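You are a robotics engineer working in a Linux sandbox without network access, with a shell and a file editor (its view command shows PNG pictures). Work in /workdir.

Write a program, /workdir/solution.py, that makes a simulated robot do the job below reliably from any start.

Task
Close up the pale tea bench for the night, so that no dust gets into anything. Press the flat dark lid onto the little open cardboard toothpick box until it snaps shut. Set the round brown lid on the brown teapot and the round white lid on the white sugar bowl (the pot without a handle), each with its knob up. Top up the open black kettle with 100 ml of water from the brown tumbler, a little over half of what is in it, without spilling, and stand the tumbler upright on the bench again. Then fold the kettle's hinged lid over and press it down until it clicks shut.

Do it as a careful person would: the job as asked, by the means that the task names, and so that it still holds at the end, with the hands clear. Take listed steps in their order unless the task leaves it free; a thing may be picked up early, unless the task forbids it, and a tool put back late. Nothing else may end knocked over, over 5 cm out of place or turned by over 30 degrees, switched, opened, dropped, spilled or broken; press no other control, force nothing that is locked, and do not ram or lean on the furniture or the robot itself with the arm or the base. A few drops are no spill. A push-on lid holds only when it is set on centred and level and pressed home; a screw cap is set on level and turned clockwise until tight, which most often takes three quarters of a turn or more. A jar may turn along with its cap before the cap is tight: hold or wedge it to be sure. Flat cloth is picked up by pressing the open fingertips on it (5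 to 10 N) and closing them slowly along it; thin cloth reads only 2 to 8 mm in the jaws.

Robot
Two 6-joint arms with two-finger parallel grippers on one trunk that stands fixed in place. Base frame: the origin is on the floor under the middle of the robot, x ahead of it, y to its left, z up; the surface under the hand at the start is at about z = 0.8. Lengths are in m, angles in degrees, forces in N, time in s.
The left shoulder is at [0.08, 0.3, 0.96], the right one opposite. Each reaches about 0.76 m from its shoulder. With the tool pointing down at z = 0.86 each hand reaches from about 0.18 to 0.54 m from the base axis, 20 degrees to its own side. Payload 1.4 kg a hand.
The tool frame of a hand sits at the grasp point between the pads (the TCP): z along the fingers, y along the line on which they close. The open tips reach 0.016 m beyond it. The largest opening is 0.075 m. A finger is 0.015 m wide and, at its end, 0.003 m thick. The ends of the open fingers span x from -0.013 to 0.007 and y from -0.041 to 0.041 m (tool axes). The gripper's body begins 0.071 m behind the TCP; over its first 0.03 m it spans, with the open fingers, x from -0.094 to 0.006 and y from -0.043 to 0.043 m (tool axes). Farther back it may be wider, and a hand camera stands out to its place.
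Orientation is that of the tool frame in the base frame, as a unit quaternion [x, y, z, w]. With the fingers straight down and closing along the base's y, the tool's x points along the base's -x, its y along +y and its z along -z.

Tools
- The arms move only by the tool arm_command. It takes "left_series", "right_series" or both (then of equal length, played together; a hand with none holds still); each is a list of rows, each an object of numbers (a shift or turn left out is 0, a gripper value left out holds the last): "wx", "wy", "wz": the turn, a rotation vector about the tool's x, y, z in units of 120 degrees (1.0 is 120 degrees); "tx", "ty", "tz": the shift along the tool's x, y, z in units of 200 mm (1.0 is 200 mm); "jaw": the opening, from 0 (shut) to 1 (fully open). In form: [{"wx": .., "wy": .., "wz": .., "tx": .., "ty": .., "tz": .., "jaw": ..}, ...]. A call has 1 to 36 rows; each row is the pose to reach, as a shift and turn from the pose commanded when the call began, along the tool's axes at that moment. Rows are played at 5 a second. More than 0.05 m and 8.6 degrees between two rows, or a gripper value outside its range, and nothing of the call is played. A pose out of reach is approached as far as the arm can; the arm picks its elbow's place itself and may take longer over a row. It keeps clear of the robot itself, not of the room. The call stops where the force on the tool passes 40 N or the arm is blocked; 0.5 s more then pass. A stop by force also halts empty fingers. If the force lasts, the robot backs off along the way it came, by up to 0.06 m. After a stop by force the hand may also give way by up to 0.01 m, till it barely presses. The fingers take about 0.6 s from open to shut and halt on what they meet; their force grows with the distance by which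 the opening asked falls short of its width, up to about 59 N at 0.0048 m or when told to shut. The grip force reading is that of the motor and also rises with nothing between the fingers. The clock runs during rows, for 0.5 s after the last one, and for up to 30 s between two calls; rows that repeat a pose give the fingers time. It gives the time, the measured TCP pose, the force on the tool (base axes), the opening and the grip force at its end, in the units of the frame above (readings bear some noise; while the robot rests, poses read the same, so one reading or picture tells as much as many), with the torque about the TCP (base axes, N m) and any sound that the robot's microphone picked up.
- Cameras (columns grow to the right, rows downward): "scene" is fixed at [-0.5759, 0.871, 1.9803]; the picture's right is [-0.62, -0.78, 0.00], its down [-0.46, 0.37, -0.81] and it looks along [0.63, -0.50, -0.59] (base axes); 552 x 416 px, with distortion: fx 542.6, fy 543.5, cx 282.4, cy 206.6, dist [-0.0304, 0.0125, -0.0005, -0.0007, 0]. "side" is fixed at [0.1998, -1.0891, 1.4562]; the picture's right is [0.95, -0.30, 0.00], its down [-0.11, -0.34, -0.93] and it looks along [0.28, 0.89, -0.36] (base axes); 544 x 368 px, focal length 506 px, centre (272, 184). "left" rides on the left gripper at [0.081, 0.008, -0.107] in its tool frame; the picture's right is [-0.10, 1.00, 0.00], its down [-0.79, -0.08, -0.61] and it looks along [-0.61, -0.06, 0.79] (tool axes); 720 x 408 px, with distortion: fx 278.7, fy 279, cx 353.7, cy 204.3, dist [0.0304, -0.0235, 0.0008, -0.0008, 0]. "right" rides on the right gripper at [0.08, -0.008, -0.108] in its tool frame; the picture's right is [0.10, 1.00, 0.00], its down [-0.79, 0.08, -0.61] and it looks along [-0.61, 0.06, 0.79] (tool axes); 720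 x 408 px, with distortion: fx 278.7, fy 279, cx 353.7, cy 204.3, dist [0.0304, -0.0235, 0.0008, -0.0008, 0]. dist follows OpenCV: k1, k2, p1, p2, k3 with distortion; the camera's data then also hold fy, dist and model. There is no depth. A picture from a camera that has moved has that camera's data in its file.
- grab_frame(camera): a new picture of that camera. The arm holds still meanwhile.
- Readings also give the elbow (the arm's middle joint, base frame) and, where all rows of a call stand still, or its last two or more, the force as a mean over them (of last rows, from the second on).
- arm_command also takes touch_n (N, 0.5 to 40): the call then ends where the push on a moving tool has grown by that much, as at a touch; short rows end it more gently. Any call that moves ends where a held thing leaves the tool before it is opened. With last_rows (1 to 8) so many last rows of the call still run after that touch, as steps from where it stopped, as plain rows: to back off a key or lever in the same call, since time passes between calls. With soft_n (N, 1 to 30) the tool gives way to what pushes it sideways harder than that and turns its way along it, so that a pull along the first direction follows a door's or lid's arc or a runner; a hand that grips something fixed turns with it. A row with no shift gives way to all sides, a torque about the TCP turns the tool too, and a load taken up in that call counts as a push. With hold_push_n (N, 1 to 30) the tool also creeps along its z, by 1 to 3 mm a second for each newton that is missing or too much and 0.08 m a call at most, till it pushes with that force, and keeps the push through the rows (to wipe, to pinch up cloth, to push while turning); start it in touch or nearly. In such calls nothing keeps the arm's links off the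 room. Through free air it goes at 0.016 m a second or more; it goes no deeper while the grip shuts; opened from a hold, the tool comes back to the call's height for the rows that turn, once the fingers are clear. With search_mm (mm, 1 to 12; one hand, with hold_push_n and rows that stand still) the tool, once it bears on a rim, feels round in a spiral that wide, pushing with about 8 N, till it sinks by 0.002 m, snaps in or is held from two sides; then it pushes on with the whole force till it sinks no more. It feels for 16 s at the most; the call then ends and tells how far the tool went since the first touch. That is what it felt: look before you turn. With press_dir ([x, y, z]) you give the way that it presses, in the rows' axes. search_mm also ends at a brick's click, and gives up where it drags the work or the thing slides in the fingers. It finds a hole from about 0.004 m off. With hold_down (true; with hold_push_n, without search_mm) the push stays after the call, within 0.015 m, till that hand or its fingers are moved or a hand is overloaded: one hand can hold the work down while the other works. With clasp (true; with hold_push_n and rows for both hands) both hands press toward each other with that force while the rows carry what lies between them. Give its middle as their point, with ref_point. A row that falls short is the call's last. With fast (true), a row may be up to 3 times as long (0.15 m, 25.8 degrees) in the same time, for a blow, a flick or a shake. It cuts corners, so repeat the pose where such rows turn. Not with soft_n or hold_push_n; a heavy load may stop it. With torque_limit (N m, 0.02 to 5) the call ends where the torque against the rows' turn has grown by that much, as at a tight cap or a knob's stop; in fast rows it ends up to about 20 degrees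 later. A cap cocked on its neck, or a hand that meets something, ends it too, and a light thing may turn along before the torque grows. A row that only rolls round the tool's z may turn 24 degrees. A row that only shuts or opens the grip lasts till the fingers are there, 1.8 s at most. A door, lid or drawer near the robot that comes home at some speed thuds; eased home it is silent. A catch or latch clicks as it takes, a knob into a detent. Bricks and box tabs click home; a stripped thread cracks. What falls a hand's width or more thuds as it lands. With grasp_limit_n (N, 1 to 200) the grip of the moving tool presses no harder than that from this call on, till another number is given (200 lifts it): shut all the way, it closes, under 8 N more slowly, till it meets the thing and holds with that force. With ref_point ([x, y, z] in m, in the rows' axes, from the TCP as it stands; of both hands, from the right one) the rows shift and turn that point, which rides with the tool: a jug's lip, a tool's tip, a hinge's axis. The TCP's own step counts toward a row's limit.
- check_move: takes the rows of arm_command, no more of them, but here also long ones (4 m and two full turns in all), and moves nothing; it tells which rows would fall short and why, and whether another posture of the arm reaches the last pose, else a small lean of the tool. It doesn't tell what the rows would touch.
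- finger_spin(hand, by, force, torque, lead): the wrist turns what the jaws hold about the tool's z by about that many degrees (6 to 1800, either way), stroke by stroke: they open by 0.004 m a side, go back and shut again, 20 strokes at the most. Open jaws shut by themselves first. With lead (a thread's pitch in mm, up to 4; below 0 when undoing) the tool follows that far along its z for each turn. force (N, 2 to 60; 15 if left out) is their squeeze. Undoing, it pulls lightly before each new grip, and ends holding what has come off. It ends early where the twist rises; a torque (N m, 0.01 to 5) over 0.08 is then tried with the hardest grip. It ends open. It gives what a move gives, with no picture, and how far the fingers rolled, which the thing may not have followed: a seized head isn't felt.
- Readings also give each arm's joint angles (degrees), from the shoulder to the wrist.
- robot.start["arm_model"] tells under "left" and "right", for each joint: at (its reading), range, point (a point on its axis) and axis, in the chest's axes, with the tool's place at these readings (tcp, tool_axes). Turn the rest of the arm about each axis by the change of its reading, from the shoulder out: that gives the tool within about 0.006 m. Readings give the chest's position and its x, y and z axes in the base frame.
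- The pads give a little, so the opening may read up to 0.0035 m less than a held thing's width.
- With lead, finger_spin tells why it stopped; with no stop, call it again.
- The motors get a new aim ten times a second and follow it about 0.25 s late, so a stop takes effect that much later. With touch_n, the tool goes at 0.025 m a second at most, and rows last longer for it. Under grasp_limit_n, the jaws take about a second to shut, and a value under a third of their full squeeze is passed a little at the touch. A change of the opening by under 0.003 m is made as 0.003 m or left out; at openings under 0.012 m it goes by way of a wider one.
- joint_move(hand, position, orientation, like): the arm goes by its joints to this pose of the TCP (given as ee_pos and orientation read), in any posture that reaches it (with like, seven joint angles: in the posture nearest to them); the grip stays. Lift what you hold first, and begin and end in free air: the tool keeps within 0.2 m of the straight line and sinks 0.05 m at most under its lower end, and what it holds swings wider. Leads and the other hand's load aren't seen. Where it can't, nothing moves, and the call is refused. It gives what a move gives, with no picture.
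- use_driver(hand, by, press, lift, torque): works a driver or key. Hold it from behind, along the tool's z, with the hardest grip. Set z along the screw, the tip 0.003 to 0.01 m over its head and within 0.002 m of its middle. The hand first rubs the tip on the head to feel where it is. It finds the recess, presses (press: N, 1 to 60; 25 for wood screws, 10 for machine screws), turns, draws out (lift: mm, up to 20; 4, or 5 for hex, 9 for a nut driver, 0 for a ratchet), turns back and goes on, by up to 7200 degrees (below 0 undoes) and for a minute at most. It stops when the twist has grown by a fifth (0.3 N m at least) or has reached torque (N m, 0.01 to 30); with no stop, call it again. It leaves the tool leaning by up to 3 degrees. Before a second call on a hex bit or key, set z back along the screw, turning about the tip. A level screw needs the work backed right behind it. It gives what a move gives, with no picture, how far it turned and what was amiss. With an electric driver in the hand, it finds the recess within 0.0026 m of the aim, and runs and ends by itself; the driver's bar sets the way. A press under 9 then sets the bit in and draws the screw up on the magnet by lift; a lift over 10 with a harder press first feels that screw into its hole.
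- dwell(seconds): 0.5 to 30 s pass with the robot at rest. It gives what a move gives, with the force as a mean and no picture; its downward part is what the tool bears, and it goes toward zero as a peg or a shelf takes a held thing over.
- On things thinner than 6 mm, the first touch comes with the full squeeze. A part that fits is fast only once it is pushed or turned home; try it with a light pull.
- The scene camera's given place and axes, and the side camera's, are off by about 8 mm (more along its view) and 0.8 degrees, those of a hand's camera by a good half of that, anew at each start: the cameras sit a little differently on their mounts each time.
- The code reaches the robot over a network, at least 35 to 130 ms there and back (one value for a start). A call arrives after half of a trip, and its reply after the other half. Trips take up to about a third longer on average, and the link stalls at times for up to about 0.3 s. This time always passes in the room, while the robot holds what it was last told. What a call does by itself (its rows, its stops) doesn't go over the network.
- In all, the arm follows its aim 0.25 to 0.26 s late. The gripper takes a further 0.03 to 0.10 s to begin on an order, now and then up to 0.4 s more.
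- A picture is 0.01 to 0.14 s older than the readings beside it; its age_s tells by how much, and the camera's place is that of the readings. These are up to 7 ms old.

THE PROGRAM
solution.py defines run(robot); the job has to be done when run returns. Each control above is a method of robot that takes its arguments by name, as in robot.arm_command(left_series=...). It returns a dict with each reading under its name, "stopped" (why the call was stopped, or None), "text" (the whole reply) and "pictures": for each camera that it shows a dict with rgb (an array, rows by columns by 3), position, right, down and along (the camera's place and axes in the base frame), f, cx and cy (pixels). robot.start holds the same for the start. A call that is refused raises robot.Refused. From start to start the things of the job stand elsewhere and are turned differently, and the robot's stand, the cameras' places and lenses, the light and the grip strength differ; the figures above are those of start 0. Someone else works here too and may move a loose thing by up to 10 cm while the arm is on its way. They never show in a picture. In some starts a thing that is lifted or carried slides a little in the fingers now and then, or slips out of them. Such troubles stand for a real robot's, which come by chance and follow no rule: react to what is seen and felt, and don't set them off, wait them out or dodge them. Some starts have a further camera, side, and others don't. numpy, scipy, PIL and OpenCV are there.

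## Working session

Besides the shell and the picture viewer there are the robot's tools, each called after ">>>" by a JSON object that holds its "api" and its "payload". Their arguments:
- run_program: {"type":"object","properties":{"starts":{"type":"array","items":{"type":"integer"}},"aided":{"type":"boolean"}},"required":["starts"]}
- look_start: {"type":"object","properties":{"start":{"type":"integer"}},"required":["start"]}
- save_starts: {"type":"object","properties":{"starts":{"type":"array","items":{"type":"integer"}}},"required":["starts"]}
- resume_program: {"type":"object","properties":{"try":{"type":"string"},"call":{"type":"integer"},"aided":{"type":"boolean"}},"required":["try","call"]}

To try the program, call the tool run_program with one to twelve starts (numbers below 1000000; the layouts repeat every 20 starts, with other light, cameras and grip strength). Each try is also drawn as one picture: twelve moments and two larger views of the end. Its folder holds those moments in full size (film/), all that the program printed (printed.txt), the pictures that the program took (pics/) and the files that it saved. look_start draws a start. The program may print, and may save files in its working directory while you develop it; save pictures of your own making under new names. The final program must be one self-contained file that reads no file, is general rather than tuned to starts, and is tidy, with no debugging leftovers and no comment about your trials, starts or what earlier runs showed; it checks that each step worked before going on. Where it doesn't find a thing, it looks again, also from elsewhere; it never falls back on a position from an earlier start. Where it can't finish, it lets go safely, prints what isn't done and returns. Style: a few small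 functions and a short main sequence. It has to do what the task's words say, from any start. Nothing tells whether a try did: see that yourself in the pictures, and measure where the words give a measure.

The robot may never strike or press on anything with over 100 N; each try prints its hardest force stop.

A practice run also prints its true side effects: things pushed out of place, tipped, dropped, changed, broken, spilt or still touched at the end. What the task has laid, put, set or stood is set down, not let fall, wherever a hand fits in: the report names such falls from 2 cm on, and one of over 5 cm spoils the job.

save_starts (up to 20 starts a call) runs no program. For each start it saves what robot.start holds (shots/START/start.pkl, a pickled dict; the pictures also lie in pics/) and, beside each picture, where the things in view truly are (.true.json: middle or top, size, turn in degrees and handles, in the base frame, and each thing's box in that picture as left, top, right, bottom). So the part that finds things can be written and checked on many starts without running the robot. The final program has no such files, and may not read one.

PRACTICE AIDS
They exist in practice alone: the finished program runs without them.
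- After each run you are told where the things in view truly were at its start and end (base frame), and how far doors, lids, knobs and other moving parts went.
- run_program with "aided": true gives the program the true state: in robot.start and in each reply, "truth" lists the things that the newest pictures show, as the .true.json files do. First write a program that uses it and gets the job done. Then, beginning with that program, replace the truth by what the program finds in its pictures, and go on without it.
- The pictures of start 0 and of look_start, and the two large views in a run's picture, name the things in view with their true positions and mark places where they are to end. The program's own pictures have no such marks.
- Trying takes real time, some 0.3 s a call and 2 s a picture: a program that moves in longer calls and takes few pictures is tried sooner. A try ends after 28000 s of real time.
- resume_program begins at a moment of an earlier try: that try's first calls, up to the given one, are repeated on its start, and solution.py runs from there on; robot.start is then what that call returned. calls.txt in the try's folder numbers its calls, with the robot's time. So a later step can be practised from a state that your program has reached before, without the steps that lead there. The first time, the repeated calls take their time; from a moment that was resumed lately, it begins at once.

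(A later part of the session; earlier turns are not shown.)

```bash
cd /workdir/src; cat a_geo.py b_view.py
```

```text
"""Close up the tea bench: shut the toothpick box, lid both pots, top up the kettle and shut it.

Things are found by fitting their outlines in the hand cameras' pictures. The same fits tell how
far each hand truly lies from its readings. Poses are 4 x 4 matrices in the base frame.
"""
from contextlib import suppress
from itertools import islice

import cv2
import numpy as np
from numpy.linalg import inv, norm
from scipy.spatial import ConvexHull
from scipy.spatial.transform import Rotation

BENCH = 0.8
JAW = 0.075
JOINTS = [0, 1, 3, 4, 5, 6]
GIVE = 1 / np.array([80, 80, 80, 25, 10, 10])  # radians that each joint yields per N m
X, Y, Z = np.eye(3)


class Trouble(Exception):
    """A step can't go on as planned."""


# ---------------------------------------------------------------- geometry

def frame(p=(0, 0, 0), axes=np.eye(3)):
    pose = np.eye(4)
    pose[:3, :3], pose[:3, 3] = axes, p
    return pose


def shift(x=0.0, y=0.0, z=0.0):
    return frame((x, y, z))


def spin(vector):
    return cv2.Rodrigues(np.array(vector, float))[0]


def turn(axis, degrees):
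    return frame(axes=spin(axis * np.radians(degrees)))


def pointing(yaw, lean):
    """Tool axes with the fingers swung from straight down toward the heading yaw."""
    return turn(Z, yaw) @ turn(Y, 180 - lean)


def place(pose, points):
    return np.asarray(points) @ pose[:3, :3].T + pose[:3, 3]


def nudge(pose, step):
    return frame(pose[:3, 3] + step[:3], spin(step[3:]) @ pose[:3, :3])


def gap(a, b):
    """The shift and the rotation vector that nudge pose a onto pose b."""
    return np.r_[b[:3, 3] - a[:3, 3], cv2.Rodrigues(b[:3, :3] @ a[:3, :3].T)[0].ravel()]


def tilt(pose):
    return np.degrees(np.arccos(np.clip(pose[2, 2], -1, 1)))


def spread(mm, degrees):
    return np.diag(np.r_[np.ones(3) * mm / 1000, np.ones(3) * np.radians(degrees)] ** 2)


PLAY = spread(1.5, 0.4)  # what joint offsets don't explain of a hand's error
SEAT = spread(0.3, 0.3)  # how far a standing thing may differ from its model


def grid(*axes):
    return np.stack(np.meshgrid(*axes), -1).reshape(-1, len(axes))


# ---------------------------------------------------------------- shapes: convex parts, given in mm

def lathe(*profile):
    a = np.linspace(0, 2 * np.pi, 40, endpoint=False)
    return np.vstack([np.c_[r * np.cos(a), r * np.sin(a), z + 0 * a] for r, z in profile]) / 1000


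def block(x, y, z):
    return grid(x, y, z) / 1000


def tube(*knots):
    ball = lathe(*[(np.cos(a), np.sin(a)) for a in np.linspace(-1.57, 1.57, 5)])[::5]
    balls = [np.array([x, 0, z]) / 1000 + r * ball for x, z, r in knots]
    return [np.vstack(pair) for pair in zip(balls, balls[1:])]


def fingers(width):
    cuts = [[[front, inner, z], [front, outer, z], [back, inner / 2, z], [back, inner / 2 + 1, z]]
            for z, front, back, inner, outer in ((16, 5.9, -2.1, 0, 3.7), (-7.6, 5.9, -21.9, 0.2, 7.1),
                                                 (-37.4, 6.8, -45.1, 2.6, 18.3), (-56, 7.7, -66, 5, 25))]
    return [(np.array(a + b) / 1000 + Y * width / 2) * [1, side, 1]
            for side in (1, -1) for a, b in zip(cuts, cuts[1:])]


def palm(width):
    reach = width * 500 + 27
    return [block((9, -94), (-reach, reach), (-56, -68)), block((8, -94), (-50, 50), (-66, -95))]


def hand_balls(width):
    """Balls (x, y, z, radius) that fill the gripper, its camera and the wrist."""
    half = width * 500
    sides = [(1, half + 2, 11, 5), (-4, half + 2, 0, 8), (-12, half + 3, -16, 14), (-18, half + 5, -38, 19),
             (-15, 27, -76, 25), (-45, 27, -76, 27), (-73, 27, -80, 25)]
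    middle = [(83, 0, -111, 24), (35, 0, -135, 20), (-43, 0, -125, 42), (-43, 0, -175, 42), (-108, 0, -175, 45)]
    return np.vstack([sides, np.array(sides) * [1, -1, 1, 1], middle]) / 1000


def hinge(angle):
    return shift(0.062, 0, 0.215) @ turn(Y, angle)


OPEN = 82
FLAP = np.maximum(lathe((50, -6), (55.5, -2), (55.5, 1.5), (45, 4.5), (25, 7.5)), [-0.047, -1, -1]) - X * 0.059
KNOB = lathe((5.5, 17), (11.3, 20.3), (11.5, 23.5), (8, 26.5)) - X * 0.0746
SHAPES = {  # name: colour cue, roughness of the model in mm, degrees after which it looks the same (0: round), parts
    "sugar lid": ("white", 0.3, 0, [lathe((38.7, 7.7), (38.7, 9.7), (24, 15.4), (8, 19.5)), lathe((32.3, 0), (32.3, 7.7)),
                                    lathe((5.3, 19), (5.3, 28)), lathe((6, 26.5), (9.3, 30), (9.3, 33), (6, 35.9))]),
    "teapot lid": ("red", 0.8, 0, [lathe((34, 6.4), (34, 7.9), (22, 14.4), (6, 19.4)), lathe((27.5, 0), (27.5, 7)),
                                   lathe((4.1, 19), (4.1, 25)), lathe((4, 24.4), (7.9, 27.4), (7.9, 29.4), (4.5, 32.4))]),
    "box lid": ("dark", 0.3, 180, [block((-31, 31), (-18.5, 18.5), (0, 8))]),
    "box": ("dark", 0.3, 180, [block((-30, 30), (-17.5, 17.5), (0, 20))]),
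    "sugar bowl": ("white", 1.6, 0, [lathe((28.4, 0), (35.8, 11), (42.3, 24), (43.8, 34), (42.8, 42), (40, 51), (37.8, 58)),
                                     lathe((39.1, 60.5), (39.1, 64.4), (37.6, 65.9))]),
    "teapot": ("red", 2.0, 0, [lathe((34.3, 0), (42, 13), (51.4, 30), (55.5, 46), (53.6, 62), (48.9, 78), (37.5, 90)),
                               lathe((34.5, 90), (34.5, 93.5))]),
    "tumbler": ("smoke", 1.6, 0, [lathe((26.3, 0), (28.1, 3), (29.9, 45), (31.7, 87), (33.5, 128.5), (33, 130))]),
    "kettle": ("dark", 2.0, 360, [lathe((78.5, 22), (69.5, 115), (58.5, 211.5)), lathe((87.8, 0), (89.6, 15.3), (87.5, 23.5))]
               + tube((60, 195, 11.3), (105, 195.5, 11.3), (121, 176, 11.3), (127, 85, 11.3), (112, 59, 11.3), (71, 56, 11.3))
               + tube((-50, 178, 17), (-75, 208, 5.3)) + [place(hinge(OPEN), FLAP)]),
}
DETAILS = {  # what is still seen of a thing from close by
    "sugar bowl": ("dark", 0.3, 0, [lathe((35, 65.5))]),
    "teapot": ("dark", 0.3, 0, [lathe((31, 93.5))]),
    "kettle": ("dark", 1.0, 360, [place(hinge(OPEN), KNOB)]),
}
CLUTTER = {  # the teapot's handle and spout; the kettle's switch, and the towel, warmer and tray that stand beside it
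    "teapot": [lathe((102, 0), (102, 88))],
    "kettle": [block((25, 68), (-108, -55), (25, 52)), block((-290, -160), (-235, -85), (0, 20)),
               block((-760, -360), (-80, 250), (0, 380)), block((550, 970), (-240, 40), (0, 60))]}


# ---------------------------------------------------------------- pictures

class View:
    """An undistorted picture, its colour cues and the pose of its camera."""

    def __init__(self, picture):
        self.f, self.centre = picture["f"], np.array([picture["cx"], picture["cy"]])
        ideal = np.array([[self.f, 0, picture["cx"]], [0, self.f, picture["cy"]], [0, 0, 1]])
        lens = ideal.copy()
        lens[1, 1] = picture.get("fy", self.f)
        rows, columns = picture["rgb"].shape[:2]
        u, v = cv2.initUndistortRectifyMap(lens, np.array(picture.get("dist", [0] * 5), float), None, ideal,
                                           (columns, rows), cv2.CV_32FC1)
        self.rgb = cv2.remap(cv2.GaussianBlur(picture["rgb"].astype(np.float32), (0, 0), 0.6), u, v, cv2.INTER_LINEAR)
        self.free = ((u > 3) & (u < columns - 4) & (v > 3) & (v < rows - 4)).astype(np.float32)
        axes = np.array([picture["right"], picture["down"], picture["along"]]).T
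        self.pose = frame(picture["position"], Rotation.from_matrix(axes).as_matrix())
        self.grey = self.rgb[..., 1].copy()
        self.cues, self.dim = {"dark": -self.grey}, 0.08 * np.percentile(self.grey, 90)

    def bench_colour(self):
        spots = grid(np.linspace(0.35, 0.7, 40), np.linspace(-0.4, 0.45, 80), [BENCH])
        pixels = self.project(spots)
        colours = self.read(self.rgb, pixels[self.read(self.free, pixels) > 0.99]) + 1
        colours = colours[colours[:, 1] > np.percentile(colours[:, 1], 40)]
        unclipped = colours[:, 0] < max(250, np.percentile(colours[:, 0], 10) + 0.1)
        return np.median(colours[unclipped] / colours[unclipped, 1:2], 0)

    def set_cues(self, bench):
        """Cues that are nought on the bench, in light and shadow alike."""
        self.cues["red"] = (2.5 * (self.rgb[..., 0] / bench[0] - self.grey)).astype(np.float32)
        self.cues["white"] = (2.5 * (self.rgb[..., 2] / bench[2] - self.grey)).astype(np.float32)
        self.cues["smoke"], self.cues["water"] = self.cues["red"] - self.grey, self.cues["white"] / 2 - self.cues["red"]

    def local(self, points):
        return (points - self.pose[:3, 3]) @ self.pose[:3, :3]

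    def project(self, points):
        c = self.local(points)
        return np.where(c[..., 2:] > 0.01, self.f * c[..., :2] / np.maximum(c[..., 2:], 0.01) + self.centre, -999)

    def read(self, image, pixels):
        if not pixels.size:
            return np.zeros(pixels.shape[:-1] + image.shape[2:])
        table = pixels.reshape(len(pixels), -1, 2).astype(np.float32)
        return cv2.remap(image, table, None, cv2.INTER_LINEAR).reshape(pixels.shape[:-1] + image.shape[2:])

    def hull(self, points):
        points = points[self.local(points)[:, 2] > 0.01]
        pixels = self.project(points)
        corners = cv2.convexHull(pixels.astype(np.float32), returnPoints=False).ravel() if len(points) > 2 else []
        return points[corners], pixels[corners]

    def paint(self, parts, grow):
        mask = np.zeros(self.grey.shape, np.uint8)
        for _, pixels in map(self.hull, parts):
            if len(pixels):
                cv2.fillPoly(mask, [pixels.round().astype(np.int32)], 1)
        return cv2.dilate(mask, np.ones((2 * grow + 1,) * 2, np.uint8))

    def outline(self, parts, count=120):
        """Points on the silhouette, as dense as count round the first part, and its normals in the picture."""
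        hulls = [(points, pixels, np.roll(pixels, -1, 0) - pixels) for points, pixels in map(self.hull, parts) if len(points) > 2]
        if not hulls:
            return np.zeros((0, 3)), np.zeros((0, 2))
        pitch = max(1.5, norm(hulls[0][2], axis=1).sum() / count)
        outward = [sides[:, ::-1] * [1, -1] / (norm(sides, axis=1)[:, None] + 1e-9) for _, _, sides in hulls]
        spots, normals = [], []
        for k, (points, pixels, sides) in enumerate(hulls):
            way = np.r_[0, np.cumsum(norm(sides, axis=1))]
            i, share = np.divmod(np.interp(np.arange(pitch / 2, way[-1], pitch), way, np.arange(len(way))), 1)
            i = i.astype(int) % len(points)
            j = (i + 1) % len(points)
            beside = pixels[i] + sides[i] * share[:, None] + 1.5 * outward[k][i]
            keep = np.ones(len(i), bool)
            for other in set(range(len(hulls))) - {k}:
                keep &= ((hulls[other][1] * outward[other]).sum(1) - beside @ outward[other].T).min(1) < 0
            depth = self.local(points)[:, 2]
            share = share * depth[i] / (share * depth[i] + (1 - share) * depth[j])
            spots.append((points[i] + (points[j] - points[i]) * share[:, None])[keep])
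            normals.append(outward[k][i][keep])
        return np.vstack(spots), np.vstack(normals)

    def contrast(self, pixels, normals, cue, width):
        """How well each of several placings of an outline parts the cue from its surroundings."""
        inner, outer = pixels - width * normals, pixels + width * normals
        step = self.read(self.cues[cue], inner) - self.read(self.cues[cue], outer)
        light = self.read(self.grey, inner) + self.read(self.grey, outer) + 2 * self.dim
        return ((np.clip(step / light / 0.2, -0.5, 1) - 0.3) * self.read(self.free, pixels)).sum(-1)

    def edges(self, pixels, normals, cue, reach):
        """The offset along each normal to the clearest edge within reach, and its strength."""
        offsets = np.arange(-reach - 1.5, reach + 1.6, 0.5)
        lines = pixels[:, None] + normals[:, None] * offsets[:, None]
        along = (normals[:, ::-1] * [1, -1])[:, None]
        values = sum(self.read(self.cues[cue], lines + k * along) for k in (-1, 0, 1)) / 3
        grey = self.read(self.grey, lines)
        steps = values[:, :-4] - values[:, 4:]
        left, middle, right, offsets = steps[:, :-2], steps[:, 1:-1], steps[:, 2:], offsets[3:-3]
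        strength = middle / ((grey[:, 1:-5] + grey[:, 5:-1]) / 2 + self.dim) * ((middle >= left) & (middle > right))
        best = np.arange(len(pixels)), (strength * (1 - 0.4 * (offsets / reach) ** 2)).argmax(1)
        peak = 0.25 * (left - right)[best] / np.minimum((left - 2 * middle + right)[best], -1e-6)
        return offsets[best[1]] + np.clip(peak, -0.5, 0.5), strength[best]

    def slopes(self, points, normals, pivot):
        """Pixels that each outline point moves outward for a nudge about the pivot."""
        c = self.local(points)
        push = np.c_[normals, -(normals * c[:, :2]).sum(1) / c[:, 2]] * self.f / c[:, 2:] @ self.pose[:3, :3].T
        return np.c_[push, np.cross(points - pivot, push)]


class Fit:
    """The pose near a guess at which the parts' outline lies on the picture's edges."""

    def __init__(self, view, parts, cue, rough, guess, prior, start=np.zeros(6), reaches=(6, 5, 4, 3, 3, 3)):
        self.step, self.cov, self.pose = start, prior, guess
        self.quality = self.shown = self.strain = 0.0
        for reach in reaches:
            pose = nudge(guess, self.step)
            points, normals = view.outline([place(pose, part) for part in parts])
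            free = view.read(view.free, view.project(points)) > 0.99
            if free.sum() < 12:
                self.quality = self.shown = 0.0
                return
            points, normals = points[free], normals[free]
            offsets, strength = view.edges(view.project(points), normals, cue, reach)
            slopes, found = view.slopes(points, normals, pose[:3, 3]), strength > 0.1
            slack = np.hypot(0.7, rough / 1000 * norm(slopes[:, :3], axis=1))
            wanted, miss = offsets + slopes @ self.step, offsets
            for _ in range(4):
                weighed = slopes.T * found / (1 + (miss / (0.3 * reach)) ** 2) / (2 * slack) ** 2
                self.cov = inv(inv(prior) + weighed @ slopes)
                self.step = self.cov @ weighed @ wanted
                miss = wanted - slopes @ self.step
            self.quality, self.shown = np.mean(found / (1 + (miss / slack) ** 4)), free.mean()
        self.pose = nudge(guess, self.step)
        self.strain = np.sqrt(self.step @ inv(prior) @ self.step)

    def good(self, quality, shown):
        return self.quality > quality and self.shown > shown and self.strain < 4


def camera_mount(view, tool, width):
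    """Where the camera truly sits in the tool frame, from the outline of the fingertips."""
    view.pose = inv(tool) @ view.pose
    parts = fingers(width)
    view.free = view.free * (1 - view.paint(palm(width) + [part for part in parts if part[:, 2].max() < -0.03], 0))
    points, normals = view.outline(parts)
    steps = grid(*[np.linspace(-0.012, 0.012, 17)] * 2, [-0.005, 0, 0.005]) @ view.pose[:3, :3].T
    best = steps[view.contrast(view.project(points + steps[:, None]), normals, "dark", 3).argmax()]
    prior = spread(4, 0.3)
    centred = [part - view.pose[:3, 3] for part in parts]
    fit = Fit(view, centred, "dark", 0.2, frame(view.pose[:3, 3]), prior, np.r_[best, 0, 0, 0], (8, 6, 4, 3, 2, 2))
    return frame(view.pose[:3, 3]) @ inv(fit.pose) @ view.pose
```

```bash
cd /workdir/src; cat c_scene.py d_arm.py
```

```text
# ---------------------------------------------------------------- what is known of the bench

class Thing:
    def __init__(self, scene, name, slot, shapes=SHAPES):
        self.scene, self.name, self.slot = scene, name, slot
        self.cue, self.rough, self.period, parts = shapes[name]
        self.detail = Thing(scene, name, slot, DETAILS) if shapes is SHAPES and name in DETAILS else None
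        self.reshape(parts)
        self.stands = self.sure = False
        self.loose = True
        self.wanted = 0.86 if self.rough < 1 else 0.7

    @property
    def pose(self):
        x, y, yaw = self.scene.state[self.slot]
        return frame((x, y, BENCH), spin(Z * yaw))

    def reshape(self, parts):
        self.parts = parts
        self.walls = [np.unique(ConvexHull(part, qhull_options="QJ").equations.round(5), axis=0) for part in parts + CLUTTER.get(self.name, [])]

    def distance(self, points):
        points = place(inv(self.pose), points)
        return np.min([(points @ walls[:, :3].T + walls[:, 3]).max(1) for walls in self.walls], 0)

    def solids(self):
        pose = self.pose
        return [place(pose, part) for part in self.parts]

    def fit(self, view, guess, prior, **options):
        return Fit(view, self.parts, self.cue, self.rough, guess, prior, **options)

    def placings(self, view, parts, spots, yaws, width, count):
        """The most promising (x, y, yaw) among these spots and turns."""
        spots = spots[view.read(view.free, view.project(spots + Z * parts[0][:, 2].mean())) > 0]
        cells = np.unique(np.round((spots - spots[:1]) / 0.08), axis=0, return_inverse=True)[1].ravel()
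        ranked = []
        for cell in set(cells):
            group = spots[cells == cell]
            middle, tries = group.mean(0), []
            pixels = max(2, width * view.f / view.local(middle)[2])
            for yaw in yaws:
                points, normals = view.outline([place(frame(middle, spin(Z * yaw)), part) for part in parts], count)
                if len(points):
                    scores = view.contrast(view.project(points + (group - middle)[:, None]), normals, self.cue, pixels)
                    tries.append((scores.max(), *group[scores.argmax(), :2], yaw))
            ranked += sorted(tries)[-1:]
        return [np.array(entry[1:]) for entry in sorted(ranked, reverse=True)[:5] if entry[0] > 0.1 * count]

    def guesses(self, view, radius):
        """Likely (x, y, yaw) within radius of where it was: first by the body, then by handle and spout."""
        pitch = np.ptp(self.parts[0][:, 1]) / 7
        spots = grid(np.arange(0.2, 0.8, pitch), np.arange(-0.5, 0.5, pitch), [BENCH])
        spots = spots[norm(spots - self.pose[:3, 3], axis=1) < radius]
        if self.period < 360:
            return self.placings(view, self.parts, spots, np.radians(np.arange(0, self.period or 1, 15)), pitch * 0.8, 24)
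        rough = self.placings(view, self.parts[:2], spots, [0], pitch * 0.8, 24)
        steps = np.linspace(-pitch, pitch, 11)
        yaws = np.radians(np.arange(0, 360, 7.5))
        return [guess for x, y, _ in rough[:2]
                for guess in self.placings(view, self.parts, grid(x + steps, y + steps, [BENCH]), yaws, 0.004, 60)[:1]]


class Scene:
    """A Kalman filter over the errors of both arms' readings and the places of the things."""

    def __init__(self):
        self.state = np.zeros(30 + 3 * len(SHAPES))
        self.cov = np.diag(np.r_[np.tile(np.r_[np.radians([1, 1.5, 1.5, 3, 3, 3]) ** 2, [0.003 ** 2] * 3, np.diag(PLAY)], 2),
                                 np.ones(3 * len(SHAPES))])
        self.things = {name: Thing(self, name, np.arange(3) + 30 + 3 * i) for i, name in enumerate(SHAPES)}
        self.arms, self.heard, self.lid_angle, self.water = [], "", OPEN, []

    def swing_lid(self, angle):
        kettle, self.lid_angle = self.things["kettle"], angle
        kettle.reshape(kettle.parts[:-1] + [place(hinge(angle), FLAP)])
        kettle.detail.reshape([place(hinge(angle), KNOB)])

    def standing(self, but=()):
        return [thing for thing in self.things.values() if thing.stands and thing not in but]

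    def fade(self, slot, kept, variance):
        """Forgets part of what is known of these states."""
        self.cov[slot] *= kept
        self.cov[:, slot] *= kept
        self.cov[slot, slot] += (1 - kept ** 2) * variance

    def link(self, arm, thing, position):
        """How the pose of a thing, as the arm's camera sees it, depends on the state."""
        lever = np.eye(6)
        lever[:3, 3:] = np.cross(np.eye(3), position - arm.pose[:3, 3]).T
        matrix = np.zeros((6, len(self.state)))
        matrix[:, thing.slot] = np.eye(6)[:, [0, 1, 5]]
        matrix[:, arm.slot] = -lever @ arm.drift(arm.q)
        return matrix

    def learn(self, link, fit):
        prior = link @ self.cov @ link.T + SEAT
        gain = self.cov @ link.T @ inv(prior)
        self.state += gain @ fit.step
        self.cov -= gain @ (prior - fit.cov) @ gain.T

    def aim(self, view, arm, thing):
        view.pose = arm.pose @ arm.mount
        hidden = [part for other in self.standing() if other.sure and other.name != thing.name for part in other.solids()]
        hidden += [place(other.pose, part) for other in self.arms if other is not arm
                   for part in fingers(other.width) + palm(other.width)]
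        view.free = view.clear * (1 - view.paint(hidden, 3))

    def track(self, view, arm, thing):
        """Looks for a thing where it should be; doubts that place if it shows clearly and is empty."""
        self.aim(view, arm, thing)
        link = self.link(arm, thing, thing.pose[:3, 3])
        prior = link @ self.cov @ link.T + SEAT
        steps = np.linspace(-2.5, 2.5, 13) * np.sqrt(prior[0, 0] + prior[1, 1])
        here = self.state[thing.slot]
        guesses = thing.placings(view, thing.parts, grid(here[0] + steps, here[1] + steps, [BENCH]), here[2:], 0.003, 40)
        fit = thing.fit(view, thing.pose, prior, start=np.r_[(guesses + [here])[0][:2] - here[:2], 0, 0, 0, 0])
        if fit.good(0.62, 0.4):
            self.learn(link, fit)
            thing.sure = True
            return True
        thing.sure &= not (fit.shown > 0.7 and (fit.quality < 0.48 or fit.strain > 4))
        return False

    def search(self, view, arm, thing, radius):
        """Looks for a thing within radius of where it was."""
        self.aim(view, arm, thing)
        loose = np.array([0.03, 0.03, 0.3 if thing.period else 1e-3]) ** 2
        tries = []
        for guess in thing.guesses(view, radius):
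            pose = frame((*guess[:2], BENCH), spin(Z * guess[2]))
            link = self.link(arm, thing, pose[:3, 3])
            prior = link[:, arm.slot] @ self.cov[np.ix_(arm.slot, arm.slot)] @ link[:, arm.slot].T + SEAT
            prior[[0, 1, 5], [0, 1, 5]] += loose
            fit = thing.fit(view, pose, prior, reaches=(10, 8, 6, 5, 4, 3, 3, 3))
            if fit.good(thing.wanted, 0.55 if thing.period == 360 else 0.7):
                tries.append((fit.quality, guess, link, fit))
        if tries:
            _, self.state[thing.slot], link, fit = max(tries, key=lambda entry: entry[0])
            self.fade(thing.slot, 0, loose)
            self.learn(link, fit)
            thing.sure = thing.stands = True
        return bool(tries)

    def look(self, arm, target=None):
        """Takes a picture, and learns from all that it shows. Tells whether the target was seen."""
        view = arm.picture()
        if target:
            self.cov[target.slot, target.slot] += np.array([0.002, 0.002, 0.03 * bool(target.period)]) ** 2
        seen = [thing for thing in self.standing() if self.track(view, arm, thing)]
        if target and target.detail and self.track(view, arm, target.detail):
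            seen.append(target)
            target.sure = True
        seen += [thing for thing in self.things.values()
                 if thing.loose and (not thing.sure or thing is target and thing not in seen) and self.search(view, arm, thing, 2)]
        return target in seen



# ---------------------------------------------------------------- the arms

class Arm:
    """One arm. Its poses are true ones: the readings, put right by what the scene has learnt."""

    def __init__(self, robot, scene, side):
        self.robot, self.scene, self.side = robot, scene, side
        self.slot = np.arange(15) + 15 * len(scene.arms)
        scene.arms.append(self)
        model, chest = robot.start["arm_model"][side], robot.start["chest position"]
        self.zero, self.limits = np.radians(model["at"])[JOINTS], np.radians(model["range"])[JOINTS]
        self.pivots, self.axes = np.array(model["point"])[JOINTS] + chest, np.array(model["axis"])[JOINTS]
        self.axes /= norm(self.axes, axis=1)[:, None]
        self.tool = frame(np.add(model["tcp"], chest), Rotation.from_matrix(np.array(model["tool_axes"]).T).as_matrix())
        self.zero_slopes = self.chain(self.zero)[1] * np.c_[[1, 1, 1, 0, 0, 0]]
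        self.q, self.thing, self.held, self.bench_colour = self.zero, None, None, None
        self.shut = False
        self.read(robot.start)
        self.command = self.reading
        self.mount = camera_mount(View(robot.start["pictures"][side]), self.reading, self.width)

    def chain(self, q):
        """The tool's pose as read at these joint angles, its Jacobian and the joints' places."""
        link, pivots, axes = np.eye(4), [], []
        for pivot, axis, angle in zip(self.pivots, self.axes, q - self.zero):
            pivots.append(link[:3, :3] @ pivot + link[:3, 3])
            axes.append(link[:3, :3] @ axis)
            swing = spin(axis * angle)
            link = link @ frame(pivot - swing @ pivot, swing)
        pose = link @ self.tool
        return pose, np.c_[np.cross(axes, pose[:3, 3] - pivots), axes].T, np.array(pivots)

    def drift(self, q):
        """How the tool's error follows from joint offsets, a fixed shift and the play at this posture."""
        return np.c_[self.chain(q)[1] - self.zero_slopes, np.eye(6)[:, :3], np.eye(6)]

    def true(self, q):
        return nudge(self.chain(q)[0], self.drift(q) @ self.scene.state[self.slot])

    @property
    def pose(self):
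        return self.true(self.q)

    @property
    def load(self):
        return [place(self.held, part) for part in self.thing.parts] if self.thing else []

    def solve(self, goal, q=None, model=None):
        """Joint angles that bring the tool to the goal, or None."""
        q, weights = self.q if q is None else q, np.array([1, 1, 1, 0.3, 0.3, 0.3])
        for _ in range(30):
            miss = gap((model or self.true)(q), goal) * weights
            if norm(miss) < 3e-5:
                return q
            slopes = self.chain(q)[1] * weights[:, None]
            step = np.linalg.solve(slopes.T @ slopes + 1e-4 * np.eye(6), slopes.T @ miss)
            q = np.clip(q + step / max(1, np.abs(step).max() / 0.5), *(self.limits + [0.03, -0.03]).T)
        return None

    def heading(self, point):
        return np.degrees(np.arctan2(*(point[:2] - self.pivots[0, :2])[::-1]))

    def read(self, reply):
        value = lambda name: np.array(reply[f"{self.side}_{name}"], float)
        self.reading = frame(value("ee_pos"), Rotation.from_quat(value("orientation")).as_matrix())
        self.width, self.force = float(value("grip_width")), value("ft_force")
        q = np.radians(value("joint angles"))[JOINTS]
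        finer = self.solve(self.reading, q, lambda q: self.chain(q)[0])
        kept = np.exp(-norm(q - self.q) / 0.8)
        self.scene.state[self.slot[9:]] *= kept
        self.scene.fade(self.slot[9:], kept, np.diag(PLAY))
        self.q = q if finer is None else finer
        return reply

    def send(self, moves, jaw=None, **options):
        """Sends rows, given as poses relative to the last command."""
        rows = []
        for move in moves:
            step = gap(np.eye(4), move) / np.repeat([0.2, np.radians(120)], 3)
            rows.append(dict(zip(("tx", "ty", "tz", "wx", "wy", "wz"), map(float, step))))
            if jaw is not None:
                rows[-1]["jaw"] = float(np.clip(jaw / JAW, 0, 1))
        try:
            reply = self.read(self.robot.arm_command(**{self.side + "_series": rows}, **options))
        except self.robot.Refused as refusal:
            raise Trouble(f"a move was refused: {refusal}")
        self.command = self.reading if reply["stopped"] else self.command @ moves[-1]
        self.scene.heard += "".join(line for line in reply["text"].splitlines() if line.startswith("heard"))
        if reply["stopped"]:
            raise Trouble(f"the {self.side} arm was stopped: {reply['stopped']}")

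    def play(self, path):
        """Goes through joint postures, counted from where the tool is read to be."""
        for first in range(0, len(path), 36):
            self.send([inv(self.reading) @ self.chain(q)[0] for q in path[first:first + 36]])

    def bear(self, force):
        """Tenses the joints so that the tool, if it can't move, exerts this much more force."""
        step = GIVE * (force @ self.chain(self.q)[1][:3])
        self.play([self.q + step * share for share in (0.3, 0.7, 1)])

    def relax(self):
        """Takes the command back to where the tool is, so that it presses on nothing."""
        step = gap(np.eye(4), inv(self.command) @ self.reading)
        self.send([nudge(np.eye(4), step * share) for share in (0.25, 0.5, 0.75, 1)])

    def timed(self, postures, pace):
        """Rows along a chain of postures that start and end gently; pace 1 is 0.15 m a second at most."""
        fine = np.vstack([np.linspace(a, b, 8, endpoint=False) for a, b in zip(postures, postures[1:])] + [postures[-1]])
        poses = [self.chain(q)[0] for q in fine]
        steps = [gap(a, b) for a, b in zip(poses, poses[1:])]
        way = np.cumsum([0] + [max(norm(s[:3]) / 0.03, norm(s[3:]) / 0.11, 1e-6) for s in steps])
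        share = np.linspace(0, 1, int(1.5 * way[-1] / pace) + 2)[1:]
        return np.array([np.interp(share ** 2 * (3 - 2 * share) * way[-1], way, joint) for joint in fine.T]).T

    def follow(self, poses, pace=1.0, rest=0):
        postures = [self.q]
        for pose in poses:
            postures.append(self.solve(pose, postures[-1]))
            if postures[-1] is None:
                raise Trouble(f"a pose is out of the {self.side} arm's reach")
        self.play([*self.timed(postures, pace), *postures[-1:] * rest])

    def line(self, goal, pace=1.0, rest=0):
        start = self.pose
        step = gap(start, goal)
        shares = np.linspace(0, 1, int(norm(step * [1, 1, 1, 0.2, 0.2, 0.2]) / 0.015) + 2)[1:]
        self.follow([nudge(start, step * share) for share in shares], pace, rest)

    def settle(self, goal, mm, height_mm=None, degrees=0.8, tries=10):
        """Works the soft joints onto the goal; tells whether they got there."""
        for left in range(tries, -1, -1):
            miss = gap(self.pose, goal)
            if norm(miss[:2]) < mm / 1000 and abs(miss[2]) < (height_mm or mm) / 1000 and norm(miss[3:]) < np.radians(degrees):
                return True
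            if left:
                self.line(goal, rest=2)
        return False

    def set_jaws(self, width, **options):
        self.shut = width == 0
        self.send([np.eye(4)] * 4, width, **options)

    def balls(self, q, width):
        """Centres and radii of balls that fill the arm and its load, and which of them may come down to the bench."""
        pose, pivots = self.true(q), self.chain(q)[2]
        hand = np.vstack([hand_balls(width)] + [np.c_[part, np.zeros(len(part))][::len(part) // 60 + 1] for part in self.load])
        links = np.vstack([np.linspace(pivots[2], pivots[3], 5), (pivots[1] + pivots[2]) / 2])
        radii = np.r_[hand[:, 3], [0.045] * len(links)]
        return np.r_[place(pose, hand[:, :3]), links], radii, radii < 0.02

    def clearance(self, postures, but=(), width=None, landing=False):
        """The least room that the arm and its load leave to the bench, the things and the other arm."""
        centres, radii, low = map(np.concatenate, zip(*[self.balls(q, width or self.width) for q in postures]))
        other = next(arm for arm in self.scene.arms if arm is not self)
        other_centres, other_radii, _ = other.balls(other.q, other.width)
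        rooms = [thing.distance(centres) for thing in self.scene.standing(but)]
        rooms.append((norm(centres[:, None] - other_centres, axis=2) - other_radii).min(1))
        rooms.append(centres[:, 2] - BENCH + landing * low)
        return (np.min(rooms, 0) - radii).min()

    def go(self, goal, pace=1.0):
        """Goes to the goal by the shortest way that keeps clear of all that is known."""
        end = self.solve(goal)
        if end is None:
            raise Trouble(f"a pose is out of the {self.side} arm's reach")
        ways = [[self.q, end]]
        for up, back in ((0.04, 0), (0.08, 0.03), (0.04, 0.08), (0.12, 0.08), (0.08, 0.15), (0.16, 0.15), (0.1, 0.25)):
            stops = []
            for q in (self.q, (self.q + end) / 2, end):
                pose = self.true(q)
                heading = turn(Z, self.heading(pose[:3, 3]))
                stops.append(self.solve(nudge(pose, np.r_[place(heading, (-back, 0, up)), 0, 0, 0]), q))
            ways += [[self.q, *via, end] for via in (stops[1:2], stops[::2]) if all(q is not None for q in via)]
        wanted = min(0.035, self.clearance([self.q, end]) - 0.002)
        rooms = []
        for way in ways:
            rooms.append(self.clearance(self.timed(way, 1.0)))
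            if rooms[-1] >= wanted:
                break
        if max(rooms) < min(wanted, 0.008):
            raise Trouble(f"the {self.side} arm finds no clear way")
        self.play(self.timed(ways[int(np.argmax(rooms))], pace))

    def picture(self):
        view = View(self.robot.grab_frame(camera=self.side)["pictures"][self.side])
        view.pose = self.mount
        view.free = view.clear = view.free * (1 - view.paint(fingers(self.width) + palm(self.width), 4))
        view.unladen = view.free
        view.free = view.clear = view.free * (1 - view.paint(self.load, 5))
        view.pose = self.pose @ self.mount
        if self.bench_colour is None:
            self.bench_colour = view.bench_colour()
        view.set_cues(self.bench_colour)
        return view

    def around(self, heading, radius, height, lean):
        """A pose at this heading and distance from the arm's foot."""
        return shift(*self.pivots[0, :2], height) @ turn(Z, heading) @ shift(radius) @ pointing(0, lean)

    @property
    def home(self):
        return self.around(0, 0.2, BENCH + 0.22, 15)

    def park(self):
        if norm(gap(self.pose, self.home)[:3]) > 0.03:
            self.go(self.home)
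```

```bash
cd /workdir/src; cat e_job.py
```

```text
# ---------------------------------------------------------------- finding, picking up and setting down

VIEWPOINTS = [(40, 0.24, 0.24, 20), (25, 0.27, 0.32, 25), (22, 0.28, 0.26, 52), (5, 0.22, 0.22, 15), (55, 0.27, 0.2, 10),
              (-10, 0.25, 0.25, 15), (45, 0.3, 0.3, 45), (20, 0.28, 0.2, 0), (5, 0.32, 0.3, 45)]


def rise(pose, height):
    return shift(z=height) @ pose


def survey(scene, wanted, least=0):
    """Looks over the bench with both hands, from ever new viewpoints, until the wanted things are found."""
    for count, (heading, radius, height, lean) in enumerate(VIEWPOINTS):
        if count >= least and all(thing.sure for thing in wanted):
            break
        for arm in scene.arms:
            with suppress(Trouble):
                arm.go(arm.around(-heading * np.sign(arm.pivots[0, 1]), radius, BENCH + height, lean))
                scene.look(arm)
                if heading > 30:
                    arm.park()
    for arm in scene.arms:
        arm.park()
    missing = [thing.name for thing in wanted if not thing.sure]
    if missing:
        raise Trouble("can't find the " + " or the ".join(missing))


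def strain(arm, poses, but=(), width=None, least=0.002):
    """How awkward it is for the arm to go through these poses; infinite if it can't."""
    postures = [arm.solve(arm.around(arm.heading(poses[0][:3, 3]), 0.35, BENCH + 0.1, 20), arm.zero)]
    for pose in poses:
        postures.append(arm.solve(pose, postures[-1]))
        if postures[-1] is None:
            return np.inf
    postures = np.array(postures[1:])
    room = arm.clearance(postures, but, width, landing=True)
    margin = np.degrees(np.minimum(postures - arm.limits[:, 0], arm.limits[:, 1] - postures).min(0))
    cramp = (np.maximum(0, 1 - margin / [20, 20, 52, 10, 30, 15]) ** 2) @ [6, 6, 30, 6, 6, 6]
    twist = norm((postures[0] - arm.limits.mean(1))[4:] * [1, 0.5]) ** 2
    return cramp + twist + 8 * max(0, 1 - room / 0.025) ** 2 if room > least else np.inf


def cheapest(plans):
    return min(plans, key=lambda plan: plan[0])


def best_plan(plans):
    cost, plan = cheapest(plans)
    if cost == np.inf:
        raise Trouble("no way is within reach and clear of the other things")
    return plan


def confirm(arm, thing):
    """Looks at a thing; tells whether it is still where it was thought to be."""
    before = thing.pose
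    return arm.scene.look(arm, thing) and norm(gap(before, thing.pose) * [1, 1, 1, 0.05, 0.05, 0.05]) < 0.015


def grasp(arm, thing, grip, width, squeeze, backs):
    """Closes the fingers at a pose in the thing's frame, and looks again from these distances on the way."""
    arm.set_jaws(min(JAW, width + 0.024))
    start = thing.pose @ grip @ shift(z=-backs[0])
    arm.go(start)
    for back in backs:
        arm.settle(thing.pose @ grip @ shift(z=-back), 3, tries=3)
        if not confirm(arm, thing):
            arm.line(start)
            raise Trouble(f"the {thing.name} isn't where it was")
    close_on(arm, thing, grip, width, squeeze)


def close_on(arm, thing, grip, width, squeeze):
    arm.line(thing.pose @ grip, 0.5, rest=1)
    arm.settle(thing.pose @ grip, 1.2, 2)
    arm.set_jaws(0, grasp_limit_n=squeeze)
    if abs(arm.width - width) > 0.004:
        let_go(arm)
        raise Trouble(f"the fingers missed the {thing.name}")


def lift(arm, thing, weight):
    """Takes up what the fingers have closed on."""
    pose = arm.pose
    arm.thing, arm.held = thing, inv(pose) @ thing.pose
    thing.stands = thing.loose = False
    arm.bear(Z * weight)
    arm.line(rise(pose, 0.03), 0.5)


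def backdrop(view, arm, pose):
    """Blinds the view to the things that lie behind the held one; returns how much of its outline is left."""
    view.pose = pose @ arm.mount
    view.free = view.unladen * (1 - view.paint([part for thing in arm.scene.standing() for part in thing.solids()], 3))
    view.pose = arm.mount
    outline = view.project(view.outline(arm.load)[0])
    return view.read(view.free, outline).sum() / (1 + view.read(view.unladen, outline).sum())


def check_hold(arm):
    """Sees how the held thing sits in the fingers now; tells whether the picture has made that clear."""
    if arm.width < 0.006:
        raise Trouble(f"the {arm.thing.name} has slipped out")
    view, thing = arm.picture(), arm.thing
    if backdrop(view, arm, arm.pose) < 0.65:
        return False
    fit = Fit(view, arm.load, thing.cue, thing.rough, np.eye(4), spread(0.7, 0.7), reaches=(4, 3, 3))
    if fit.quality < 0.9 or fit.strain > 2.5:
        prior = np.diag(np.r_[np.array([4, 1, 4]) / 1000, np.radians([3, 8, 3])] ** 2)
        slid = max((Fit(view, arm.load, thing.cue, thing.rough, np.eye(4), prior, np.r_[x, 0, z, 0, pitch, 0], (10, 8, 6, 4, 3, 3))
                    for x, z, pitch in grid([0, -0.006, 0.006], [0, -0.006, 0.006], [0, -0.2, 0.2])), key=lambda fit: fit.quality)
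        fit = slid if slid.quality > fit.quality + 0.1 or fit.strain > 2.5 else fit
    clear = fit.good(0.6, 0.25)
    if clear:
        arm.held = fit.pose @ arm.held
    return clear


def inspect(arm):
    """Holds the load up before bare bench to see how it sits."""
    view = arm.picture()
    poses = [arm.around(heading, radius, BENCH + height, lean)
             for heading, radius, height, lean in grid(np.arange(-45, 46, 15), [0.22, 0.3], [0.07, 0.14, 0.2], [0, -15, 15])]
    poses.sort(key=lambda pose: norm(gap(arm.pose, pose)[:3]) - 3 * backdrop(view, arm, pose))
    for pose in islice((pose for pose in poses if strain(arm, [pose]) < 4), 0, 9, 3):
        arm.go(pose)
        if check_hold(arm):
            return
    raise Trouble(f"can't see how the {arm.thing.name} sits in the fingers")


def lower(arm, pose):
    """Sets the held thing gently down on a pose from just above; returns how far above it has come to rest."""
    goal = pose @ inv(arm.held)
    for height in (0.035, 0.023, 0.014):
        arm.line(rise(goal, height), 0.6, rest=1)
    arm.settle(rise(goal, 0.014), 1.3, 3, 1, tries=6)
    slack = gap(arm.reading, arm.command)[2]
    for height in (0.008, 0.004, 0, -0.002, -0.003):
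        if gap(arm.reading, arm.command)[2] > min(slack, 0) - 0.008:
            arm.line(rise(goal, max(height, arm.pose[2, 3] - goal[2, 3] - 0.005)), 0.4)
    return arm.pose[2, 3] - goal[2, 3]


def let_go(arm, back=0.06):
    arm.relax()
    arm.set_jaws(min(JAW, max(arm.width, 0.02) + 0.02))
    arm.thing = None
    arm.line(arm.pose @ shift(z=-back), 0.6)


def put_back(arm):
    """Stands the held thing where it came from, or on the nearest free spot."""
    thing = arm.thing
    spots = sorted(grid(*[np.linspace(-0.08, 0.08, 9)] * 2), key=norm)
    poses = (shift(*spot) @ thing.pose for spot in spots)
    fixed = [arm.scene.things["kettle"]]
    pose = next((pose for k, pose in enumerate(poses) if strain(arm, [pose @ inv(arm.held)], [] if k else fixed) < np.inf), thing.pose)
    arm.go(rise(pose @ inv(arm.held), 0.05), 0.6)
    check_hold(arm)
    lower(arm, pose)
    arm.scene.state[thing.slot[:2]] = pose[:2, 3]
    thing.stands = thing.loose = True
    let_go(arm, 0.08)
    arm.scene.look(arm, thing)


def press(arm, sound, newtons):
    """Presses straight down, harder and harder, until the sound is heard."""
    for _ in range(0, newtons, 3):
        if sound not in arm.scene.heard:
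            arm.bear(-3 * Z)
    arm.relax()
    return sound in arm.scene.heard


# ---------------------------------------------------------------- the loose lids

def lid_grips(lid):
    """Ways to hold a lid, as (penalty, the tool's pose in the lid's frame, width)."""
    if lid.period:
        return [((lean / 20) ** 2 + 20 * width,
                 shift(z=0.002 + 0.004 * np.sin(np.radians(lean))) @ pointing(yaw, lean) @ shift(-0.001, 0, -0.016), width)
                for yaw, width in ((0, 0.037), (90, 0.062)) for lean in (0, 15, 30, 40)]
    knob = lid.parts[-1]
    widest = knob[knob[:, 0] == knob[:, 0].max()].mean(0)
    return [((lean / 30) ** 2, shift(z=widest[2]) @ pointing(0, lean) @ shift(z=-0.008), 2 * widest[0] - 0.001)
            for lean in (0, 15, 30, 40, 46, 51, 55)]


def hovering(tool, base):
    """The pose over the seating one from which the camera sees the base's mouth past the lid."""
    mouth = place(inv(tool) @ base.pose, Z * base.parts[-1][:, 2].max())
    return tool @ frame(mouth - ([0.05, 0, 0.1] if base.detail else [0.025, 0, 0.09]))


def seatings(arm, lid, base, height, grip, width, least=0.002):
    """The turns in which a lid so held can go on its base, as (cost, its pose in the base's frame)."""
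    seats = [shift(z=height) @ turn(Z, angle) for angle in range(0, 360, lid.period or 15)]
    tools = [base.pose @ seat @ grip for seat in seats]
    return [(strain(arm, [tool, hovering(tool, base)], [lid, base], width + 0.015, least), seat) for tool, seat in zip(tools, seats)]


def plan_lid(scene, lid, base, height):
    plans = []
    for arm in scene.arms:
        for penalty, grip, width in lid_grips(lid):
            grips = [turn(Z, angle) @ grip for angle in range(0, 360, lid.period or 15)]
            cost, grip = cheapest((strain(arm, [lid.pose @ grip, lid.pose @ grip @ shift(z=-0.06)], [lid],
                                          min(JAW, width + 0.024)), grip) for grip in grips)
            if cost < np.inf:
                cost += penalty + cheapest(seatings(arm, lid, base, height, grip, width))[0]
            plans.append((cost, (arm, grip, width)))
    return best_plan(plans)


def fetch_lid(scene, lid, base, height, squeeze):
    arm, grip, width = plan_lid(scene, lid, base, height)
    grasp(arm, lid, grip, width, squeeze, (0.06, 0.022))
    lift(arm, lid, 0.5)
    return arm


def bring_over(arm, base, height):
    """Carries the held lid to just over its base, wherever that is by now; returns the pose it is to have."""
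    planned, checked = base.pose, False
    for _ in range(6):
        least = 0.002 if norm(gap(planned, base.pose)[:3]) < 0.015 else 0.012
        seat = best_plan(seatings(arm, arm.thing, base, height, inv(arm.held), arm.width, least))
        goal, before = hovering(base.pose @ seat @ inv(arm.held), base), base.pose
        arm.go(goal)
        arm.settle(goal, 3, tries=3)
        if not confirm(arm, base):
            if norm(gap(before, base.pose)) < 0.01:
                base.sure = False
                survey(arm.scene, [base])
            checked = False
        elif check_hold(arm) or checked:
            return base.pose @ seat
        else:
            inspect(arm)
            checked = True
    raise Trouble(f"can't get a clear look at the {base.name}")


def cover(base, lid, height):
    base.reshape(base.parts + [part + Z * height for part in lid.parts])


def hooking(corner, depth, level=False):
    """The lid's pose in its seat's frame on a slanting way down with one corner first, that corner being
    so deep below the box's rim. The walls beside it catch the box and draw it into line."""
    low = np.r_[corner * [0.031, 0.0185], 0]
    lean = spin(np.array([-corner[1] / 0.037, corner[0] / 0.062, 0]) * (0 if level else 0.0055))
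    return frame(low + np.r_[corner * (0.003 - depth), 0.007 - depth], lean) @ frame(-low)


def hook_on(arm, box, seat):
    """Lays the held lid on the box; returns how far above its seat it has come to rest."""
    tool = lambda *where: seat @ hooking(*where) @ inv(arm.held)
    corner = best_plan((strain(arm, [tool(corner, -0.015), tool(corner, 0.007), tool(corner, 0.009, True)], [box]), corner)
                       for corner in grid([-1, 1], [-1, 1]))
    for depth in (-0.024, -0.015, -0.009, -0.004):
        arm.line(tool(corner, depth), 0.5, rest=1)
    for depth in (0.003, 0.006):
        arm.line(tool(corner, depth), 0.25, rest=1)
    for _ in range(2):
        arm.line(tool(corner, 0.007, True), 0.25, rest=1)
    arm.scene.state[box.slot[:2]] = (arm.pose @ arm.held)[:2, 3]
    return (arm.pose @ arm.held)[2, 3] - seat[2, 3]


def shut_box(scene, lid, box):
    arm = fetch_lid(scene, lid, box, 0.013, 25)
    for _ in range(4):
        hook_on(arm, box, bring_over(arm, box, 0.013))
        for newtons in (24, 33):
            if press(arm, "snap", newtons):
                let_go(arm)
                return cover(box, lid, 0.013)
            pressed = arm.pose
            arm.line(rise(pressed, 0.02), 0.3)
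            arm.line(hovering(pressed, box), 0.3)
            if scene.look(arm, box):
                break
            arm.line(rise(pressed, 0.02), 0.3)
            arm.line(pressed, 0.3)
    raise Trouble("the box's lid doesn't snap on")


def set_lid(scene, lid, pot):
    height = {"teapot": 0.087, "sugar bowl": 0.058}[pot.name]
    arm = fetch_lid(scene, lid, pot, height, 30)
    for _ in range(3):
        pose = bring_over(arm, pot, height)
        if abs(lower(arm, pose)) < 0.0035:
            let_go(arm)
            return cover(pot, lid, height)
        arm.line(rise(arm.pose, 0.03))
    raise Trouble(f"the lid doesn't sit on the {pot.name}")
```

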